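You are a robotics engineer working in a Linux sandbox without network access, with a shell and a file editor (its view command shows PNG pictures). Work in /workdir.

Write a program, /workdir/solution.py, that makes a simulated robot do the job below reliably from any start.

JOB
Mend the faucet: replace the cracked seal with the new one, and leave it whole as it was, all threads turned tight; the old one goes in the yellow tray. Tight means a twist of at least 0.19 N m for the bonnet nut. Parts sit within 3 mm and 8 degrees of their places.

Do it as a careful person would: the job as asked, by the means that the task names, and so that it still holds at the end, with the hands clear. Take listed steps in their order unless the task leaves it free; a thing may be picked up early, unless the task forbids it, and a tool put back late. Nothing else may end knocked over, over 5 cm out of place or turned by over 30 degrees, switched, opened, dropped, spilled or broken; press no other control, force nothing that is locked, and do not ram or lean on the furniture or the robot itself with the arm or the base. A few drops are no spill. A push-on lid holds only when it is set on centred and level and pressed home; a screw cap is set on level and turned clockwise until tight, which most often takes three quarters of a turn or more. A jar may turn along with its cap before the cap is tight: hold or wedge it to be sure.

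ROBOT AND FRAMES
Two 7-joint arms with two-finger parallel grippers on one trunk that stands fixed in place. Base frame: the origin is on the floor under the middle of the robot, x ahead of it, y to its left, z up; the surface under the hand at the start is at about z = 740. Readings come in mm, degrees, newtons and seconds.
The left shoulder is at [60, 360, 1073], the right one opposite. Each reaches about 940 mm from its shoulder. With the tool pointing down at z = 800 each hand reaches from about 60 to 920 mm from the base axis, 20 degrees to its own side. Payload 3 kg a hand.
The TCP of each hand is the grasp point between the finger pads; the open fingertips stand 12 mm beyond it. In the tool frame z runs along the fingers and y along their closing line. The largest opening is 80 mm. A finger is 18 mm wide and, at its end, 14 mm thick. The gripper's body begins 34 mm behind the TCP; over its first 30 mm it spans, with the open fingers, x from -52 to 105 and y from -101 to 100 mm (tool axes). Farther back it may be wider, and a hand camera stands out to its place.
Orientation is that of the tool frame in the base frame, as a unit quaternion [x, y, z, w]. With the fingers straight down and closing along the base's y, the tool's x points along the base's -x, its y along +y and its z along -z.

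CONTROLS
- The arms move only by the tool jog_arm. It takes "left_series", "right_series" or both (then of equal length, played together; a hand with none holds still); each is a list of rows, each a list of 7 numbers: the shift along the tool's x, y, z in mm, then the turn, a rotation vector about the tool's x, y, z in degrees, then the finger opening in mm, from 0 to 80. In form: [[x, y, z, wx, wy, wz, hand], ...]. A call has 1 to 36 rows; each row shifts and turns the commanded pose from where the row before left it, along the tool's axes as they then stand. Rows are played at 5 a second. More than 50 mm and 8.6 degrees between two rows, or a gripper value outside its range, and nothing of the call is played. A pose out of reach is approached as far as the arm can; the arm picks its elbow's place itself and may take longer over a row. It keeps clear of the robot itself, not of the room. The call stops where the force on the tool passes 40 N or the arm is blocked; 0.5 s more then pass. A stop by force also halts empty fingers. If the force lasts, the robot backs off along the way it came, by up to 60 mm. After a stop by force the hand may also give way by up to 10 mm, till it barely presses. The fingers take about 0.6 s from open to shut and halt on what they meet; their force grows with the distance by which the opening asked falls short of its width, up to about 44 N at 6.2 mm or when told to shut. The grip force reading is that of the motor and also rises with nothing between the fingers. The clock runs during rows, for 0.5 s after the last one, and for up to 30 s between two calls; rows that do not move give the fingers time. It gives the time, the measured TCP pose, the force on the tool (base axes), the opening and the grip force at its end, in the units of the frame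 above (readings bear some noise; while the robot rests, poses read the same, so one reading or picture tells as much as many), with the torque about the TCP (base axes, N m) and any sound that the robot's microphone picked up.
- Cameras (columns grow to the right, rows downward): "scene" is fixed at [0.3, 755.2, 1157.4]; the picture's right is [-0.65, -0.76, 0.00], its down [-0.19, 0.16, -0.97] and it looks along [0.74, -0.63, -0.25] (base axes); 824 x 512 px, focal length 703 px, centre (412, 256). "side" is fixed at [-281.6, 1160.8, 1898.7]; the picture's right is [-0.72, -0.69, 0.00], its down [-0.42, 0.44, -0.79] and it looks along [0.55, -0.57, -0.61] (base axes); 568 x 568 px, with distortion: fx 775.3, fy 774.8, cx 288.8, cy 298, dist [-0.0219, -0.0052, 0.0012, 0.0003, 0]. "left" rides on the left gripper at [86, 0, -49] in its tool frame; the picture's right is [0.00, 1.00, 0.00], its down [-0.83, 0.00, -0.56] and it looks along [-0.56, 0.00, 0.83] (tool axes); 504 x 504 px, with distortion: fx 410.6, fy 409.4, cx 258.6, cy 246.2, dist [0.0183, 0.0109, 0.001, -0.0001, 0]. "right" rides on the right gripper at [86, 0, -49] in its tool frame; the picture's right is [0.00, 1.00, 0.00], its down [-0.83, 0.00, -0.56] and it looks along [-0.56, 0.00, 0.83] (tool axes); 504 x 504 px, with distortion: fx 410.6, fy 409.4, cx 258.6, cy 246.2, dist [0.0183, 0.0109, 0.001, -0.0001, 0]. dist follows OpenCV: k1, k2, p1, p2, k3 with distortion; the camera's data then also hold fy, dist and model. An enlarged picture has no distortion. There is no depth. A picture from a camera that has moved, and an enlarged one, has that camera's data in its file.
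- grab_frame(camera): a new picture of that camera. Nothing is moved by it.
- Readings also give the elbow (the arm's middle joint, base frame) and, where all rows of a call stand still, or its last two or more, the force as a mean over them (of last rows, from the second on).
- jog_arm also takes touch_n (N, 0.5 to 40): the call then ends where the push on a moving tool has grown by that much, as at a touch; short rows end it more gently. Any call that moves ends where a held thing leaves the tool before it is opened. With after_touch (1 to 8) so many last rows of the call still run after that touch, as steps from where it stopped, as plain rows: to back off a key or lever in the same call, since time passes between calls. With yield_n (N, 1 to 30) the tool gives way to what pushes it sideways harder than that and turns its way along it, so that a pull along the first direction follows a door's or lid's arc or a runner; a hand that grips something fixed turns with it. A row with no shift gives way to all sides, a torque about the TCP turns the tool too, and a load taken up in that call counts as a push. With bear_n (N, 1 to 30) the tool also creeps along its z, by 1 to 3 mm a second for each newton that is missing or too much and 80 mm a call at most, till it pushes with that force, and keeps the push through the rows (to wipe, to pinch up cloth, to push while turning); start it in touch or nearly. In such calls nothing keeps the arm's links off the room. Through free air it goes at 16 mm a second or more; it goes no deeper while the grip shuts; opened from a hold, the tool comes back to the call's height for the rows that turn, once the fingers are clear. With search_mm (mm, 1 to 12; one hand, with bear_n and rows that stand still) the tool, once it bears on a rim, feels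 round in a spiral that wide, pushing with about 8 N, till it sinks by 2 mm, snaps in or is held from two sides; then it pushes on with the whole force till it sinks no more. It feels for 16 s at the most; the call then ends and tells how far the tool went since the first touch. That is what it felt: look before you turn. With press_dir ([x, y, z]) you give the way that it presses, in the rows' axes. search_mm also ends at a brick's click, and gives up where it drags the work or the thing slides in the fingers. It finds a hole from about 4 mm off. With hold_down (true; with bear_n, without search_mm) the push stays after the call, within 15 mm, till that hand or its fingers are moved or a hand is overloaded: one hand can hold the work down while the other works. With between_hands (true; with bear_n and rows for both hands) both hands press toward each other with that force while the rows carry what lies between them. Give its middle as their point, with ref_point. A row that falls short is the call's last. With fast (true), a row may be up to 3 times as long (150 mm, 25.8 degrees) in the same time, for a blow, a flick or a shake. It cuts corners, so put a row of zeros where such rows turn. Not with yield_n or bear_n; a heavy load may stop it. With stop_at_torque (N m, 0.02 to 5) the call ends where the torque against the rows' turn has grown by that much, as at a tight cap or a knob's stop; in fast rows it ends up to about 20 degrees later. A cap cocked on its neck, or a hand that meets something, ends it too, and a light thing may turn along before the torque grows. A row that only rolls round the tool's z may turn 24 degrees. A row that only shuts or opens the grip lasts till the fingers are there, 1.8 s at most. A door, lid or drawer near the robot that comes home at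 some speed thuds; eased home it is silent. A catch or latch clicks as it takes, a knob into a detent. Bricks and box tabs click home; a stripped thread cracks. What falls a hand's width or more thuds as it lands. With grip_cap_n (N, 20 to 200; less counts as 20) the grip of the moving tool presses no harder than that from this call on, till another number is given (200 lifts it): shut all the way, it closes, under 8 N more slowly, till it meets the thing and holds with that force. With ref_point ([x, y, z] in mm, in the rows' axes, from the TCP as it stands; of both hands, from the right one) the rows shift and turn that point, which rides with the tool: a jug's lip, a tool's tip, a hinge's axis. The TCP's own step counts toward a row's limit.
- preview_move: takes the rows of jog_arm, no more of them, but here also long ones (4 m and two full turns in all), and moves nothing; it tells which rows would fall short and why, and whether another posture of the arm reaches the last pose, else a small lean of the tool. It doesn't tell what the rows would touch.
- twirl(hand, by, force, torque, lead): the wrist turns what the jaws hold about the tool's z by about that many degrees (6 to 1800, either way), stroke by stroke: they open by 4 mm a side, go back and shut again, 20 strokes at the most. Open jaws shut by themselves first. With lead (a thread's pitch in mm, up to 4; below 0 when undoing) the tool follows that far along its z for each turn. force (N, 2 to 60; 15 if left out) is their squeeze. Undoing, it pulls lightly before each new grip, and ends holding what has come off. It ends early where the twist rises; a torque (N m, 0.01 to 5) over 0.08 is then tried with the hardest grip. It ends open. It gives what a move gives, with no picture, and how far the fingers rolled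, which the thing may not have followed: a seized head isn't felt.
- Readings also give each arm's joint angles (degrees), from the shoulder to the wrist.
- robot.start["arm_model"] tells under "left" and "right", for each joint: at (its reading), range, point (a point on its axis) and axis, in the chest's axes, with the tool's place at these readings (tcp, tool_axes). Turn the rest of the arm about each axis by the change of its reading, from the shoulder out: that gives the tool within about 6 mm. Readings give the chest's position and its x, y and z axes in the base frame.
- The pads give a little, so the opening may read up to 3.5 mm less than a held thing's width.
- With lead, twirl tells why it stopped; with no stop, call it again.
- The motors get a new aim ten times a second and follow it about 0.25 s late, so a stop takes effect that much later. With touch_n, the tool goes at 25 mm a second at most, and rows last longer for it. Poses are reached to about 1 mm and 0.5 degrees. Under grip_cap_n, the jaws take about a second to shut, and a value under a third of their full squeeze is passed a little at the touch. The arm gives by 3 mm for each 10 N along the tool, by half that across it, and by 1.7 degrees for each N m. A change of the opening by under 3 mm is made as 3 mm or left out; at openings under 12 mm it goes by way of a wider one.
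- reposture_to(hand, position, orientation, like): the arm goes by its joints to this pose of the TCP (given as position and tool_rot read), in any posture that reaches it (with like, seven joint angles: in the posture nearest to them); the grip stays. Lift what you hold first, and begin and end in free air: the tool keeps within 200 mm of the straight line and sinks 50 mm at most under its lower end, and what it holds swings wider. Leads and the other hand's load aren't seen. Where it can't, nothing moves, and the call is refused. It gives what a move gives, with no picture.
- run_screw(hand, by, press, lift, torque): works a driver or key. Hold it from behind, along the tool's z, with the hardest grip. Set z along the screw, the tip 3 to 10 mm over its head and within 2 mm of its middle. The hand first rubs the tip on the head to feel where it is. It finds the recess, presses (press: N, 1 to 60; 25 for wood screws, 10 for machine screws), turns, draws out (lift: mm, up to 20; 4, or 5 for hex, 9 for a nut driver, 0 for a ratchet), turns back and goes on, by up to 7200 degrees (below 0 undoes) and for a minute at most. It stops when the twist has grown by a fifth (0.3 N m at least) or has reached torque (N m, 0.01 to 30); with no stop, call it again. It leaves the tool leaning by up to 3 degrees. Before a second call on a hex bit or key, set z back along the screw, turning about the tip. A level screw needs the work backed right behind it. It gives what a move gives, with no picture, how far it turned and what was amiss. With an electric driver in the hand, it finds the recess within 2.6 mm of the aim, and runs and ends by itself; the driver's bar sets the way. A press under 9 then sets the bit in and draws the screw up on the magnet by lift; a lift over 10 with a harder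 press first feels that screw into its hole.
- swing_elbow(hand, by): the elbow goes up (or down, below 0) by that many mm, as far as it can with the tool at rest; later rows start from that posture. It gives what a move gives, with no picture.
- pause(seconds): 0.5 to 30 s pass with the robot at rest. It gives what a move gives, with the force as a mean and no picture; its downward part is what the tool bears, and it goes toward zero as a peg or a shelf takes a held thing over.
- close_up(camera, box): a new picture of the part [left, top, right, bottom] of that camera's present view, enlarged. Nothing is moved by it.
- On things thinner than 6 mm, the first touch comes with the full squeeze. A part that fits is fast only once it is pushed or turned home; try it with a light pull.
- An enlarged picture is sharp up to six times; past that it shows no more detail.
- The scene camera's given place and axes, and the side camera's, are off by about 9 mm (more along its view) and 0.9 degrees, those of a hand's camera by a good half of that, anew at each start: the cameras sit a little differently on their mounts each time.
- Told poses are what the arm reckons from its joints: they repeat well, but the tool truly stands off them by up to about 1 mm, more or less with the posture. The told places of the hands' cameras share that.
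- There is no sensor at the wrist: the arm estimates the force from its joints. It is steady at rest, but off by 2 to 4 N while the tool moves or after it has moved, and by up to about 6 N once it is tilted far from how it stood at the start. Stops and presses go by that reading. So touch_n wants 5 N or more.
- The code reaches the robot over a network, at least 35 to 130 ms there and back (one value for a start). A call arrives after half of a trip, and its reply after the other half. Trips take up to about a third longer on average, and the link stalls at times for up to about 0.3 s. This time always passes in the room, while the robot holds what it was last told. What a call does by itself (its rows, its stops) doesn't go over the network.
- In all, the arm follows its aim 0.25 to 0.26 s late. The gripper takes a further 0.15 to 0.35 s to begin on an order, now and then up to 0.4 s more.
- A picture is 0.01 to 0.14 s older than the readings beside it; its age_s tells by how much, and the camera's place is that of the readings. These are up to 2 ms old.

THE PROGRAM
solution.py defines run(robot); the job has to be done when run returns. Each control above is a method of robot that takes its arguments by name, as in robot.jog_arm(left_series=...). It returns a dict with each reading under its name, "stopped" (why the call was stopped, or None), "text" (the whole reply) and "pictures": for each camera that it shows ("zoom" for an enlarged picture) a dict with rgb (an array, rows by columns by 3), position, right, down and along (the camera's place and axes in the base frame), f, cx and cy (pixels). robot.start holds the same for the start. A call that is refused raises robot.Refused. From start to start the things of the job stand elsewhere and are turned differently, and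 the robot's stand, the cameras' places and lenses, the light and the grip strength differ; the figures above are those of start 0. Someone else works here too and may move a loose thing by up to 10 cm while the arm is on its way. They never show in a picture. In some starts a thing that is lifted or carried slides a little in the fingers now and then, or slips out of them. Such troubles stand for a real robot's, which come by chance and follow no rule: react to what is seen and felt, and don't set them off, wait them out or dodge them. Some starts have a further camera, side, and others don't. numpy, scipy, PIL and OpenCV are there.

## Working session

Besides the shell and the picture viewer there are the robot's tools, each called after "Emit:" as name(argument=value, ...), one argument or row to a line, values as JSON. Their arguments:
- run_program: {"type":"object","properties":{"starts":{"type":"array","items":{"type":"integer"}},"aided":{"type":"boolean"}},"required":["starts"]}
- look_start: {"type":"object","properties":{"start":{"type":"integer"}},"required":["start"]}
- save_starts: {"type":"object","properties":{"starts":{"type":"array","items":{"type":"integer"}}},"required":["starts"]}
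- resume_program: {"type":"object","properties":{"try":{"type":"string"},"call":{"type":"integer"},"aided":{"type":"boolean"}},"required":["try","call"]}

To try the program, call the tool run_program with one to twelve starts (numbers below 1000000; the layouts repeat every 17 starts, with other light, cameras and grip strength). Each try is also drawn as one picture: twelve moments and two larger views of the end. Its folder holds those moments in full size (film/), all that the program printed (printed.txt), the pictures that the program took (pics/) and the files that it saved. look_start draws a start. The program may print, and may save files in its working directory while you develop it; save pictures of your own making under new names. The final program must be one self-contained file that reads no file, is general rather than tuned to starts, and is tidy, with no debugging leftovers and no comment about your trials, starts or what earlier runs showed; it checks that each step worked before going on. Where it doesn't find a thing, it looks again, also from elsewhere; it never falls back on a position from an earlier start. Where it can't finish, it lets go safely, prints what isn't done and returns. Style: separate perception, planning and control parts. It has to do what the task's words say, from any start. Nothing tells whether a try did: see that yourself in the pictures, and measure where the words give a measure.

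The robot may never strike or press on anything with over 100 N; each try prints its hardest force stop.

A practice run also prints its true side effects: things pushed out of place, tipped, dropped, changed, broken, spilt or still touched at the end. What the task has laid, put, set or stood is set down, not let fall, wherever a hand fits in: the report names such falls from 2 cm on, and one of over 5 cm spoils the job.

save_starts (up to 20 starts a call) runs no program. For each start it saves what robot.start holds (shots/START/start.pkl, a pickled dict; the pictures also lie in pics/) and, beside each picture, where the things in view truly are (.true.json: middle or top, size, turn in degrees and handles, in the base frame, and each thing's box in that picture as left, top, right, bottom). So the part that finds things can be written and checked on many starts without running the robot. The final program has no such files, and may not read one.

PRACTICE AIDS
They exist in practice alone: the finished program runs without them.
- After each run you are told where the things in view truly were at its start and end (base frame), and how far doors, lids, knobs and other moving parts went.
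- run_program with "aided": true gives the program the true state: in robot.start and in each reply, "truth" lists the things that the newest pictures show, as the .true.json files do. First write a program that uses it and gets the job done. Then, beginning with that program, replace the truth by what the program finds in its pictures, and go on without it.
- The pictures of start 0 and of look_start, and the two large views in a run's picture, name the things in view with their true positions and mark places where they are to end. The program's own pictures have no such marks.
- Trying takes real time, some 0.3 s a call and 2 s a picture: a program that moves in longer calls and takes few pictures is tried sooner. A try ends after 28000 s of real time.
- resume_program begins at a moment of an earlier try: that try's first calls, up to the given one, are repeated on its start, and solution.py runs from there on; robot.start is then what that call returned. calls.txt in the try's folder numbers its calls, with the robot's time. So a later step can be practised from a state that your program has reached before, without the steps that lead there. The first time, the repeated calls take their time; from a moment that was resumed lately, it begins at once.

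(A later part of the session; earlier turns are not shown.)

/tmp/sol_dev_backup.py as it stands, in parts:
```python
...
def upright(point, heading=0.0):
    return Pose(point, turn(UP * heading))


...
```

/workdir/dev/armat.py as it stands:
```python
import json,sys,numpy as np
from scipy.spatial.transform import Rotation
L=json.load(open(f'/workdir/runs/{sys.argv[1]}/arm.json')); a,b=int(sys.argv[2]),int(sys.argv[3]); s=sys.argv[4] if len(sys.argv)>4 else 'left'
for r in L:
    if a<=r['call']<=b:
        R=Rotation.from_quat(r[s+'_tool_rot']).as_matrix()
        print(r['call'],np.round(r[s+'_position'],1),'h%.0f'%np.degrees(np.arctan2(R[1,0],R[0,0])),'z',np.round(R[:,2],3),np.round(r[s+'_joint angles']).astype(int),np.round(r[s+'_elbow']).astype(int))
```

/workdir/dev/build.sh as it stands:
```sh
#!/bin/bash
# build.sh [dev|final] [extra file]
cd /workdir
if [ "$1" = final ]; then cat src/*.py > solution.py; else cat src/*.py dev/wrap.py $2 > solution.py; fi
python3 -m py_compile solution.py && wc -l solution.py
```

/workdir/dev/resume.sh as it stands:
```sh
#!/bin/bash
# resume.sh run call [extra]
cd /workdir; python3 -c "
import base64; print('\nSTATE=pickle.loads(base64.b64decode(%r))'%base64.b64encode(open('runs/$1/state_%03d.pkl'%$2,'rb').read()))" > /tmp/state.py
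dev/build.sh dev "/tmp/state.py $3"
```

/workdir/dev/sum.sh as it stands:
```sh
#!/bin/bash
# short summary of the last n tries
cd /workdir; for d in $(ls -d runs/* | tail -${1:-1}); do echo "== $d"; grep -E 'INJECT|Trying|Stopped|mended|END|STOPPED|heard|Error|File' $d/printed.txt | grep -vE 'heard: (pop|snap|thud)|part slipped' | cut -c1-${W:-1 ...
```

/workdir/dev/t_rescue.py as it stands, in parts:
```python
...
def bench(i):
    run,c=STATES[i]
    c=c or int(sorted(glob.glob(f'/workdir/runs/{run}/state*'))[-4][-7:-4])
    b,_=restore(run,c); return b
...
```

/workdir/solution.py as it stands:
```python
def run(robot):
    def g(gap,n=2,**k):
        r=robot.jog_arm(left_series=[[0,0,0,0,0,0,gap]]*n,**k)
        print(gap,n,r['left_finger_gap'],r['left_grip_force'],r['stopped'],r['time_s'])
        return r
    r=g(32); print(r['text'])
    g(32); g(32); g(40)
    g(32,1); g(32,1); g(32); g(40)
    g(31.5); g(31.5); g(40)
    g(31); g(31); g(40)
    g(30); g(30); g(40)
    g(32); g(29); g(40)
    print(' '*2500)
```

```bash
cd /workdir; cat > /tmp/hook.py <<'E'

def _h(job):
    job.bench.nut.put(upright((421.1,-34.2,740),54))
    job.left.aim=job.left.pose; job.left.gap=69.5
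HOOK['put_on nut']=_h
E
dev/resume.sh 075_start139 167 /tmp/hook.py
```

```text
1881 solution.py
```

Emit:
resume_program(
  try="075_start139",
  call=225,
  aided=true,
)

```text
start 139: the program ran to its end; ended at 792 s after 68 calls; force stops 0; side effects: none; picture: runs/077_start139/film.png
truly, at the start (base frame, mm): new seal middle [623.0, -60.0, 744.0], turned -166.0 degrees; faucet handle middle [670.0, 107.0, 936.0], turned -90.0 degrees; trim sleeve middle [670.0, 70.0, 879.0], turned -90.0 degrees; scrap top [808.0, -88.0, 744.0], turned -152.0 degrees
truly, at the end (base frame, mm): new seal middle [670.0, 70.0, 860.0], turned -90.0 degrees; faucet handle middle [671.0, 106.0, 936.0], turned -92.0 degrees; trim sleeve middle [670.0, 70.0, 879.0], turned -97.0 degrees; cracked seal middle [788.0, -101.0, 748.0], turned -173.0 degrees; scrap top [807.0, -88.0, 744.0], turned -152.0 degrees
```

```bash
cd /workdir; grep -vE '^\s*$' runs/077_start139/printed.txt | cut -c1-170 | head -60
```

```text
STEP put_on nut c0 t568 cpu1
  3 trk nut s0.69 (420.9 -35.2 740.2) h54 t0.2 E(-0.1 -0.3 -0.3)
  5 trk nut s0.67 (421.1 -35.0 740.0) h54 t0.3 E(0.1 -0.2 -0.5)
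  7 feel l (0.2 0.0 34.9)>(-0.4 0.3 0.3) h84 l0 w69.5
  9 feel l (-0.4 0.3 -15.6)>(0.4 0.2 0.3) h84 l0 w46.4
  10 held nut s0.79 (421.5 -35.3 756.4) h53 t0.1 E(-0.6 -0.2 0.9) mv(-0.5 -0.1 0.4)
  12 held nut s0.77 (670.0 70.0 948.6) h60 t0.2 E(-0.1 0.1 0.1) mv(0.0 0.0 -0.2)
  15 feel l (-0.6 -0.1 99.5)>(-0.4 0.2 10.7) h90 l0 w46.4 touch
   16 twirl 1800 dz -3.2 None gap 70.3 70s
   18 twirl 1800 dz -0.5 the twist at the wrist rose to the torque asked for gap 71.1 42s
  23 stk nut s0.80 (670.0 69.2 843.9) h29 t0.3 E(-0.1 -1.0 0.4) off(-0.2 -0.2 -0.1)
STEP put_on sleeve c23 t717 cpu3
  25 trk sleeve s0.64 (540.4 294.8 739.7) h87 t0.2 E(0.3 -0.1 -0.1)
  27 trk sleeve s0.63 (540.3 294.6 739.8) h91 t0.2 E(0.2 -0.2 -0.0)
  29 feel l (0.0 -0.5 35.4)>(0.0 -0.0 0.1) h90 l0 w78.3
  31 feel l (-0.1 -0.0 -15.8)>(0.3 -0.8 0.4) h90 l0 w55.1
  32 held sleeve s0.68 (540.6 293.8 756.5) h92 t0.3 E(0.6 -0.0 -0.4) mv(0.0 -0.1 0.3)
  34 held sleeve s0.68 (670.3 68.6 946.2) h90 t0.5 E(-0.0 0.4 0.3) mv(-0.2 0.2 0.1)
  37 feel l (-0.1 -0.3 104.2)>(-0.2 -0.3 5.7) h88 l0 w55.1 touch
   42 heard: snap
  42 feel l (-0.4 -0.1 27.3)>(1.0 0.1 18.5) h90 l0 w30.0 touch
  45 stk sleeve s0.79 (670.0 69.8 838.0) h90 t0.2 E(-0.0 -0.1 -0.8) off(0.3 -0.3 0.0)
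STEP put_on handle c45 t756 cpu6
  47 trk handle s0.59 (510.0 79.5 739.8) h90 t0.1 E(-0.1 0.6 0.8)
  49 trk handle s0.64 (509.8 79.5 740.1) h90 t0.1 E(-0.4 0.5 1.1)
  51 feel l (0.1 0.1 35.4)>(0.0 0.1 0.4) h90 l0 w61.6
  53 feel l (-0.1 0.1 -15.5)>(-0.4 0.3 0.1) h90 l0 w39.5
  54 held handle s0.81 (509.4 79.5 755.6) h90 t0.3 E(-0.7 0.7 0.4) mv(-0.0 -0.1 -0.2)
  56 held handle s0.79 (669.6 69.1 944.2) h90 t2.5 E(-0.4 -0.1 -0.5) mv(0.3 -0.7 -0.9)
  59 feel l (0.3 0.2 20.3)>(0.2 0.1 4.4) h90 l2 w39.5 touch
  64 stk handle s0.82 (669.5 69.7 920.4) h88 t3.3 E(-0.3 0.7 0.3) off(0.6 0.3 0.1)
STEP discard cracked seal c64 t783 cpu8
  66 trk tray s0.57 (808.5 -86.9 741.2) h28 t0.3 E(1.5 1.0 1.2)
  66 trk cracked seal s0.36 (788.4 -102.1 744.2) h5 t0.1 E(0.4 -1.1 0.8)
The faucet is mended.
END calls 68 t792 cpu9 elbow-358.1
```

```bash
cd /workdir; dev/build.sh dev
```

```text
1874 solution.py
```

Emit:
run_program(
  starts=[136,142,143,144,145,146,147,148,149,150,151,152],
  aided=true,
)

```text
start 136: the program ran to its end; ended at 780 s after 291 calls; force stops 0; side effects: none; picture: runs/078_start136/film.png
truly, at the start (base frame, mm): new seal middle [674.0, -53.0, 744.0], turned -175.0 degrees; faucet handle middle [670.0, 107.0, 936.0], turned -90.0 degrees; trim sleeve middle [670.0, 70.0, 879.0], turned -90.0 degrees; scrap top [900.0, -78.0, 744.0], turned -87.0 degrees
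truly, at the end (base frame, mm): new seal middle [670.0, 70.0, 860.0], turned -90.0 degrees; faucet handle middle [670.0, 107.0, 936.0], turned -90.0 degrees; trim sleeve middle [670.0, 70.0, 879.0], turned -90.0 degrees; cracked seal middle [894.0, -80.0, 748.0], turned 179.0 degrees; scrap top [899.0, -78.0, 744.0], turned -87.0 degrees

start 142: the program ran to its end; ended at 706 s after 246 calls; force stops 0; side effects: none; picture: runs/078_start142/film.png
truly, at the start (base frame, mm): new seal middle [566.0, -104.0, 744.0], turned 167.0 degrees; faucet handle middle [720.0, 157.0, 936.0], turned -90.0 degrees; trim sleeve middle [720.0, 120.0, 879.0], turned -90.0 degrees; scrap top [845.0, -73.0, 744.0], turned -63.0 degrees; faucet leaflet middle [905.0, 447.0, 873.0], turned -90.0 degrees
truly, at the end (base frame, mm): new seal middle [720.0, 120.0, 860.0], turned 90.0 degrees; faucet handle middle [720.0, 156.0, 936.0], turned -90.0 degrees; trim sleeve middle [720.0, 120.0, 879.0], turned -90.0 degrees; cracked seal middle [833.0, -80.0, 748.0], turned -1.0 degrees; scrap top [844.0, -73.0, 744.0], turned -64.0 degrees

start 143: the program ran to its end; ended at 909 s after 355 calls; force stops 1, the hardest at 40 N; side effects: none; picture: runs/078_start143/film.png
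truly, at the start (base frame, mm): new seal middle [711.0, -217.0, 744.0], turned 99.0 degrees; faucet handle middle [670.0, 7.0, 936.0], turned -90.0 degrees; trim sleeve middle [670.0, -30.0, 879.0], turned -90.0 degrees; scrap top [912.0, -172.0, 744.0], turned -102.0 degrees; faucet leaflet middle [885.0, 259.0, 873.0], turned -80.0 degrees
truly, at the end (base frame, mm): new seal middle [670.0, -30.0, 860.0], turned 89.0 degrees; faucet handle middle [669.0, 7.0, 936.0], turned -88.0 degrees; trim sleeve middle [670.0, -30.0, 879.0], turned -43.0 degrees; cracked seal middle [899.0, -169.0, 748.0], turned -9.0 degrees; scrap top [909.0, -172.0, 744.0], turned -103.0 degrees

start 144: the program ran to its end; ended at 780 s after 271 calls; force stops 0; side effects: none; picture: runs/078_start144/film.png
truly, at the start (base frame, mm): new seal middle [690.0, -61.0, 744.0], turned -75.0 degrees; faucet handle middle [720.0, 107.0, 936.0], turned -90.0 degrees; trim sleeve middle [720.0, 70.0, 879.0], turned -90.0 degrees; scrap top [810.0, -141.0, 744.0], turned -76.0 degrees
truly, at the end (base frame, mm): new seal middle [720.0, 69.0, 860.0], turned -90.0 degrees; faucet handle middle [720.0, 107.0, 936.0], turned -89.0 degrees; trim sleeve middle [720.0, 70.0, 879.0], turned -89.0 degrees; cracked seal middle [807.0, -142.0, 748.0], turned -164.0 degrees; scrap top [810.0, -141.0, 744.0], turned -76.0 degrees

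start 145: the program ran to its end; ended at 922 s after 332 calls; force stops 0; side effects: none; picture: runs/078_start145/film.png
truly, at the start (base frame, mm): new seal middle [645.0, -254.0, 744.0], turned 26.0 degrees; faucet handle middle [670.0, 57.0, 936.0], turned -90.0 degrees; trim sleeve middle [670.0, 20.0, 879.0], turned -90.0 degrees; scrap top [866.0, -87.0, 744.0], turned 8.0 degrees; faucet leaflet middle [807.0, 397.0, 873.0], turned -99.0 degrees
truly, at the end (base frame, mm): new seal middle [670.0, 20.0, 860.0], turned 90.0 degrees; faucet handle middle [671.0, 57.0, 936.0], turned -92.0 degrees; trim sleeve middle [670.0, 20.0, 879.0], turned -90.0 degrees; cracked seal middle [838.0, -89.0, 748.0], turned -2.0 degrees; scrap top [864.0, -87.0, 744.0], turned 8.0 degrees

start 146: the program ran to its end; ended at 645 s after 223 calls; force stops 0; side effects: none; picture: runs/078_start146/film.png
truly, at the start (base frame, mm): new seal middle [640.0, -92.0, 744.0], turned 176.0 degrees; faucet handle middle [670.0, 107.0, 936.0], turned -90.0 degrees; trim sleeve middle [670.0, 70.0, 879.0], turned -90.0 degrees; scrap top [789.0, -105.0, 744.0], turned -100.0 degrees; yellow tray middle [789.0, -105.0, 752.0], turned -100.0 degrees
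truly, at the end (base frame, mm): new seal middle [670.0, 69.0, 860.0], turned 90.0 degrees; faucet handle middle [669.0, 106.0, 936.0], turned -88.0 degrees; trim sleeve middle [670.0, 70.0, 879.0], turned -91.0 degrees; cracked seal middle [777.0, -103.0, 748.0], turned 168.0 degrees; scrap top [785.0, -104.0, 744.0], turned -100.0 degrees

start 147: the program ran to its end; ended at 762 s after 255 calls; force stops 0; side effects: none; picture: runs/078_start147/film.png
truly, at the start (base frame, mm): new seal middle [501.0, -31.0, 744.0], turned 57.0 degrees; faucet handle middle [720.0, 157.0, 936.0], turned -90.0 degrees; trim sleeve middle [720.0, 120.0, 879.0], turned -90.0 degrees; scrap top [837.0, -91.0, 744.0], turned -16.0 degrees
truly, at the end (base frame, mm): new seal middle [720.0, 120.0, 860.0], turned 89.0 degrees; faucet handle middle [720.0, 157.0, 936.0], turned -91.0 degrees; trim sleeve middle [720.0, 120.0, 879.0], turned -89.0 degrees; cracked seal middle [820.0, -83.0, 748.0], turned 169.0 degrees; scrap top [837.0, -91.0, 744.0], turned -16.0 degrees

start 148: the program ran to its end; ended at 696 s after 253 calls; force stops 0; side effects: none; picture: runs/078_start148/film.png
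truly, at the start (base frame, mm): new seal middle [773.0, -177.0, 744.0], turned 89.0 degrees; faucet handle middle [720.0, 57.0, 936.0], turned -90.0 degrees; trim sleeve middle [720.0, 20.0, 879.0], turned -90.0 degrees; scrap top [642.0, -156.0, 744.0], turned 174.0 degrees
truly, at the end (base frame, mm): new seal middle [720.0, 19.0, 860.0], turned 90.0 degrees; faucet handle middle [720.0, 56.0, 936.0], turned -90.0 degrees; trim sleeve middle [720.0, 20.0, 879.0], turned -89.0 degrees; cracked seal middle [639.0, -154.0, 748.0], turned -41.0 degrees; scrap top [643.0, -157.0, 744.0], turned 174.0 degrees

start 149: the program ran to its end; ended at 763 s after 269 calls; force stops 0; side effects: none; picture: runs/078_start149/film.png
truly, at the start (base frame, mm): new seal middle [725.0, -50.0, 744.0], turned -106.0 degrees; faucet handle middle [670.0, 107.0, 936.0], turned -90.0 degrees; trim sleeve middle [670.0, 70.0, 879.0], turned -90.0 degrees; scrap top [885.0, -57.0, 744.0], turned -74.0 degrees; faucet leaflet middle [769.0, 423.0, 873.0], turned -77.0 degrees
truly, at the end (base frame, mm): new seal middle [670.0, 70.0, 860.0], turned -90.0 degrees; faucet handle middle [670.0, 107.0, 936.0], turned -89.0 degrees; trim sleeve middle [670.0, 70.0, 879.0], turned -85.0 degrees; cracked seal middle [891.0, -56.0, 748.0], turned -160.0 degrees; scrap top [884.0, -57.0, 744.0], turned -74.0 degrees

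start 150: the program ran to its end; ended at 647 s after 230 calls; force stops 0; side effects: none; picture: runs/078_start150/film.png
truly, at the start (base frame, mm): new seal middle [570.0, -54.0, 744.0], turned 43.0 degrees; faucet handle middle [670.0, 157.0, 936.0], turned -90.0 degrees; trim sleeve middle [670.0, 120.0, 879.0], turned -90.0 degrees; scrap top [773.0, -78.0, 744.0], turned 49.0 degrees; yellow tray middle [773.0, -78.0, 752.0], turned 49.0 degrees
truly, at the end (base frame, mm): new seal middle [670.0, 120.0, 860.0], turned 90.0 degrees; faucet handle middle [670.0, 156.0, 936.0], turned -90.0 degrees; trim sleeve middle [670.0, 120.0, 879.0], turned -89.0 degrees; cracked seal middle [760.0, -70.0, 748.0], turned 168.0 degrees; scrap top [772.0, -77.0, 744.0], turned 49.0 degrees

start 151: the program ran to its end; ended at 739 s after 255 calls; force stops 1, the hardest at 40 N; side effects: none; picture: runs/078_start151/film.png
truly, at the start (base frame, mm): new seal middle [583.0, 228.0, 744.0], turned -148.0 degrees; faucet handle middle [670.0, 157.0, 936.0], turned -90.0 degrees; trim sleeve middle [670.0, 120.0, 879.0], turned -90.0 degrees; scrap top [849.0, -57.0, 744.0], turned -87.0 degrees; yellow tray middle [849.0, -57.0, 752.0], turned -87.0 degrees
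truly, at the end (base frame, mm): new seal middle [670.0, 120.0, 860.0], turned 90.0 degrees; faucet handle middle [669.0, 157.0, 936.0], turned -88.0 degrees; trim sleeve middle [670.0, 120.0, 879.0], turned -90.0 degrees; cracked seal middle [834.0, -58.0, 748.0], turned 21.0 degrees; scrap top [847.0, -57.0, 744.0], turned -87.0 degrees

start 152: the program ran to its end; ended at 922 s after 329 calls; force stops 0; side effects: none; picture: runs/078_start152/film.png
truly, at the start (base frame, mm): new seal middle [863.0, 54.0, 744.0], turned -126.0 degrees; faucet handle middle [670.0, 107.0, 936.0], turned -90.0 degrees; trim sleeve middle [670.0, 70.0, 879.0], turned -90.0 degrees; scrap top [714.0, -170.0, 744.0], turned -57.0 degrees; faucet leaflet middle [855.0, 381.0, 873.0], turned -102.0 degrees; yellow tray middle [714.0, -170.0, 752.0], turned -57.0 degrees
truly, at the end (base frame, mm): new seal middle [670.0, 70.0, 860.0], turned -90.0 degrees; faucet handle middle [670.0, 107.0, 936.0], turned -90.0 degrees; trim sleeve middle [670.0, 70.0, 879.0], turned -90.0 degrees; cracked seal middle [699.0, -148.0, 748.0], turned 134.0 degrees; scrap top [713.0, -168.0, 744.0], turned -57.0 degrees
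```

```bash
cd /workdir; H=14 W=130 dev/sum.sh 12
```

```text
== runs/078_start136
      1    STOPPED 166 stopped in row 2 (left hand): the held thing left the tool; the comman
      1    STOPPED 168 stopped in row 2 (left hand): the held thing left the tool; the comman
      1    STOPPED 170 stopped in row 2 (left hand): the held thing left the tool; the comman
      1 The faucet is mended.
      1 END calls 291 t780 cpu80 elbow-361.1
== runs/078_start142
      1 The faucet is mended.
      1 END calls 246 t706 cpu68 elbow-360.1
== runs/078_start143
      1    STOPPED 193 stopped in row 3 (left hand): it sank and bears again, or is held from two sides; the commanded pose is now the mea
      1    STOPPED 232 stopped in row 5 (left hand): the held thing left the tool; the comman
      1 Trying again: the arm fell short of its goal
      1    STOPPED 256 stopped in row 26 (left hand): the force on the tool passed its limit at 40 N (the readings are from after the stop
      1 Trying again: the left arm met something on its way
      1 The faucet is mended.
      1 END calls 355 t909 cpu128 elbow-374.8
== runs/078_start144
      1 Trying again: the new seal is not where it should be
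      1 The faucet is mended.
      1 END calls 271 t780 cpu91 elbow-368.0
== runs/078_start145
      1 Trying again: the cartridge does not go in
      1    STOPPED 242 stopped in row 3 (left hand): it sank and bears again, or is held from two sides; the commanded pose is now the mea
      1    STOPPED 256 stopped in row 3 (left hand): it sank and bears again, or is held from two sides; the commanded pose is now the mea
      1 The faucet is mended.
      1 END calls 332 t922 cpu92 elbow-370.0
== runs/078_start146
      1 The faucet is mended.
      1 END calls 223 t645 cpu64 elbow-366.0
== runs/078_start147
      1 Trying again: the new seal is not in the fingers as it should be
      1    STOPPED 181 stopped in row 3 (left hand): it sank and bears again, or is held from two sides; the commanded pose is now the mea
      1 The faucet is mended.
      1 END calls 255 t762 cpu83 elbow-367.1
== runs/078_start148
      1 The faucet is mended.
      1 END calls 253 t696 cpu70 elbow-363.1
== runs/078_start149
      1 The faucet is mended.
      1 END calls 269 t762 cpu78 elbow-360.1
== runs/078_start150
      1 The faucet is mended.
      1 END calls 230 t646 cpu67 elbow-368.1
== runs/078_start151
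      1    STOPPED 229 stopped in row 12 (left hand): the force on the tool passed its limit at 40 N (the readings are from after the stop
      1 The faucet is mended.
      1 END calls 255 t739 cpu70 elbow-365.1
== runs/078_start152
      1    STOPPED 231 stopped in row 9 (left hand): the held thing left the tool; the comman
      1    STOPPED 268 stopped in row 4 (left hand): the held thing left the tool; the comman
      1 Trying again: the handle offers no steady grasp
      1    STOPPED 294 stopped in row 15 (right hand): the held thing left the tool; the comm
      1 The faucet is mended.
      1 END calls 329 t922 cpu145 elbow-364.0
```

```bash
cd /workdir; sed -n '/STEP put_on sleeve/,/STEP put_on handle/p' runs/078_start143/printed.txt | cut -c1-200 | head -70; python3 dev/armat.py 078_start143 230 262
```

```text
STEP put_on sleeve c222 t647 cpu70
  224 trk sleeve s0.69 (540.5 190.0 740.0) h90 t0.2 E(0.5 0.2 0.1)
  226 trk sleeve s0.67 (540.4 189.9 740.0) h89 t0.3 E(0.3 0.0 0.1)
  228 feel l (0.1 -0.2 35.1)>(0.2 0.2 -0.3) h90 l0 w77.7
  230 feel l (0.2 0.1 -16.4)>(0.6 0.0 -0.3) h90 l0 w55.2
  231 held sleeve s0.70 (541.1 189.6 756.3) h89 t0.3 E(0.0 -0.2 -0.6) mv(0.3 -0.0 0.3)
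   STOPPED 232 stopped in row 5 (left hand): the held thing left the tool; the comman
Trying again: the part slipped out of the fingers
  238 id sleeve s0.56 (597.4 149.9 767.3) h6 t89.6 E(0.5 0.5 -0.4)
  242 id sleeve s0.51 (596.3 150.3 768.6) h156 t90.1 E(-0.5 0.6 0.5) 5s
  244 trk sleeve s0.30 (599.3 150.5 767.5) h90 t89.4 E(2.4 0.8 -0.1)
  246 trk sleeve s0.29 (599.5 150.6 767.7) h90 t89.6 E(2.7 0.9 -0.1)
  248 feel l (-11.5 -0.1 32.3)>(-0.1 -0.4 0.0) h180 l20 w77.4
  250 feel l (-0.1 -0.4 -16.0)>(0.1 0.3 -0.1) h180 l20 w54.1
  251 held sleeve s0.60 (599.7 151.6 782.0) h91 t88.7 E(1.9 1.0 -0.1) mv(-0.0 0.3 -1.6)
Trying again: the arm fell short of its goal
  255 held sleeve s0.20 (512.3 161.0 802.1) h135 t89.6 E(12.5 13.5 19.4) tilt162 mv(-0.0 0.0 -0.5)
   STOPPED 256 stopped in row 26 (left hand): the force on the tool passed its limit at 40 N (the readings are from after the stop); the commanded pose is now the measured one
Trying again: the left arm met something on its way
  258 held sleeve s0.18 (537.4 226.3 802.0) h5 t91.2 E(3.2 -18.6 19.2) tilt164 mv(0.2 0.0 -0.2)
  260 feel l (0.1 -1.2 51.3)>(0.2 0.3 51.2) h96 l19 w54.1 touch
  265 id sleeve s0.43 (539.7 196.9 820.2) h3 t179.9 E(1.8 -0.2 0.1)
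  269 id sleeve s0.44 (538.6 196.7 820.0) h-11 t179.8 E(0.6 -0.5 -0.2) 5s
  271 trk sleeve s0.46 (538.2 196.4 821.6) h6 t179.6 E(0.2 -0.3 1.4)
  273 trk sleeve s0.15 (538.0 195.7 821.3) h7 t179.0 E(0.1 -0.5 1.2)
  275 feel l (0.5 17.8 30.3)>(-0.0 0.0 -0.6) h90 l30 w78.1
  277 feel l (-0.1 -0.3 -16.3)>(-0.1 0.4 -0.3) h90 l30 w54.8
  278 held sleeve s0.64 (538.7 196.3 837.5) h4 t178.9 E(0.4 -1.0 0.3) mv(0.8 0.2 -0.1)
  280 held sleeve s0.77 (539.2 150.5 795.2) h0 t91.5 E(0.3 -0.4 0.2) mv(-0.3 0.0 2.6)
  283 held sleeve s0.65 (449.3 187.5 792.6) h134 t89.7 E(0.3 0.7 0.8) mv(0.5 -0.5 -0.5)
  285 feel l (-0.2 0.2 15.1)>(0.5 -0.7 5.6) h224 l61 w54.8 touch
  289 trk sleeve s0.56 (441.4 195.3 765.8) h130 t88.4 E(-0.2 0.3 -1.1)
  291 trk sleeve s0.65 (442.5 196.1 768.3) h130 t89.9 E(0.9 1.1 0.3)
  293 trk sleeve s0.64 (442.7 196.3 768.5) h130 t89.9 E(1.1 1.3 0.5)
  295 feel l (0.2 -0.2 34.8)>(0.1 -0.1 0.2) h220 l0 w77.7
  297 feel l (-0.1 -0.1 -15.8)>(0.0 0.1 0.1) h220 l0 w54.1
  298 held sleeve s0.65 (442.3 196.9 782.6) h131 t89.0 E(0.9 1.6 0.3) mv(-0.1 0.1 -1.6)
  300 held sleeve s0.68 (540.5 189.9 765.6) h126 t0.7 E(0.6 0.3 -0.3) mv(0.1 -0.7 0.8)
  302 feel l (-0.4 -0.1 15.3)>(-0.1 -0.7 4.5) h220 l89 w54.1 touch
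  306 trk sleeve s0.67 (540.6 189.6 740.2) h125 t0.2 E(0.5 0.7 0.3)
  308 trk sleeve s0.66 (540.3 189.1 740.1) h125 t0.2 E(0.2 0.3 0.3)
  310 trk sleeve s0.65 (540.1 189.2 740.0) h125 t0.2 E(0.1 0.3 0.2)
  312 feel l (-0.4 -0.5 34.9)>(-0.1 -0.6 0.4) h90 l0 w78.1
  314 feel l (-0.2 -0.6 -15.5)>(-0.8 -0.3 0.1) h90 l0 w54.8
  315 held sleeve s0.67 (539.8 189.4 755.9) h126 t0.2 E(0.8 0.5 0.1) mv(0.3 0.0 0.2)
  317 held sleeve s0.55 (668.9 -29.9 945.7) h90 t0.6 E(0.2 0.4 -0.2) mv(-1.3 0.3 -0.4)
  320 feel l (-0.3 -0.1 104.0)>(-0.2 -0.4 5.8) h54 l1 w54.8 touch
   325 heard: snap
  325 feel l (0.4 -1.0 27.3)>(0.6 -0.6 18.3) h90 l0 w29.7 touch
  328 stk sleeve s0.74 (670.8 -29.6 838.3) h89 t0.3 E(0.7 0.6 -0.5) off(0.3 -0.2 0.3)
STEP put_on handle c328 t859 cpu124
230 [540.8 190.2 831.2] h90 z [-0.001  0.001 -1.   ] [  3  19  16 135 -11  27 -63] [ 238  330 1345]
232 [580.9 122.3 903.7] h90 z [-0.003  0.003 -1.   ] [  6  18  19 122  -9  41 -60] [ 230  315 1348]
233 [580.8 122.3 903.8] h90 z [-0.003  0.003 -1.   ] [  6  18  19 122  -9  41 -60] [ 230  315 1348]
234 [580.8 122.3 903.8] h90 z [-0.001  0.004 -1.   ] [  6  18  19 122  -9  41 -60] [ 230  315 1348]
235 [580.9 122.3 904. ] h90 z [-0.001  0.004 -1.   ] [  6  18  19 122  -9  41 -60] [ 230  315 1348]
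236 [580.8 122.1 949.3] h90 z [-0.001  0.004 -1.   ] [  5  14  20 121  -6  47 -61] [ 207  318 1362]
237 [ 487.2  164.9 1016.5] h155 z [-0.082  0.036 -0.996] [  6  -7  18 134   3  58  -2] [  95  331 1396]
239 [609.6 161.  913.1] h160 z [-0.086  0.031 -0.996] [  6  21  15 115  -7  50   5] [ 244  320 1340]
241 [632.3 180.6 912.5] h100 z [-0.015  0.088 -0.996] [ -1  23  21 114 -16  49 -51] [ 254  335 1335]
243 [598.1 150.7 810.5] h-179 z [ 0.345 -0.001 -0.939] [ 32  29 -13 131 -26   2  48] [ 258  257 1311]
245 [602.5 149.9 810.8] h-180 z [ 0.345  0.001 -0.939] [ 32  29 -13 130 -26   3  48] [ 260  258 1310]
247 [606.  150.6 800.1] h-180 z [ 0.345  0.001 -0.939] [ 32  31 -13 129 -26   2  48] [ 267  254 1302]
248 [617.4 150.3 767.8] h-180 z [ 0.345  0.001 -0.939] [ 31  37 -13 125 -25   0  48] [ 287  244 1277]
249 [617.4 150.3 767.8] h-180 z [ 0.343  0.005 -0.939] [ 31  37 -13 125 -25   0  48] [ 287  244 1277]
250 [617.6 151.  783.7] h-180 z [ 0.343  0.005 -0.939] [ 30  34 -12 126 -25   2  47] [ 280  250 1288]
252 [617.8 150.3 891.4] h-180 z [ 0.339  0.003 -0.941] [ 26  19  -6 130 -21  14  40] [ 225  290 1346]
253 [525.3 173.3 804. ] h-135 z [ 0.226  0.231 -0.946] [ 45  23 -22 138 -34  17 103] [ 219  244 1334]
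254 [525.4 173.2 804. ] h-135 z [ 0.226  0.231 -0.946] [ 45  23 -22 138 -34  17 103] [ 219  244 1334]
256 [538.3 208.5 803.2] h96 z [ 0.001 -0.305 -0.952] [-43  37  50 137 -31  19 -54] [ 274  473 1292]
257 [538.3 208.4 803.2] h96 z [ 0.001 -0.305 -0.952] [-43  37  50 137 -31  19 -54] [ 274  473 1292]
259 [536.9 210.3 803.3] h96 z [ 0.036 -0.322 -0.946] [-44  37  49 139 -32  16 -54] [ 272  475 1293]
260 [537.  211.8 803.2] h96 z [ 0.039 -0.322 -0.946] [-44  37  49 139 -32  16 -54] [ 272  475 1293]
261 [537.  211.7 803.1] h96 z [ 0.031 -0.316 -0.948] [-43  37  49 139 -32  16 -54] [ 272  474 1294]
262 [537.1 211.8 803.2] h96 z [ 0.031 -0.316 -0.948] [-43  37  49 139 -32  16 -54] [ 272  474 1294]
```

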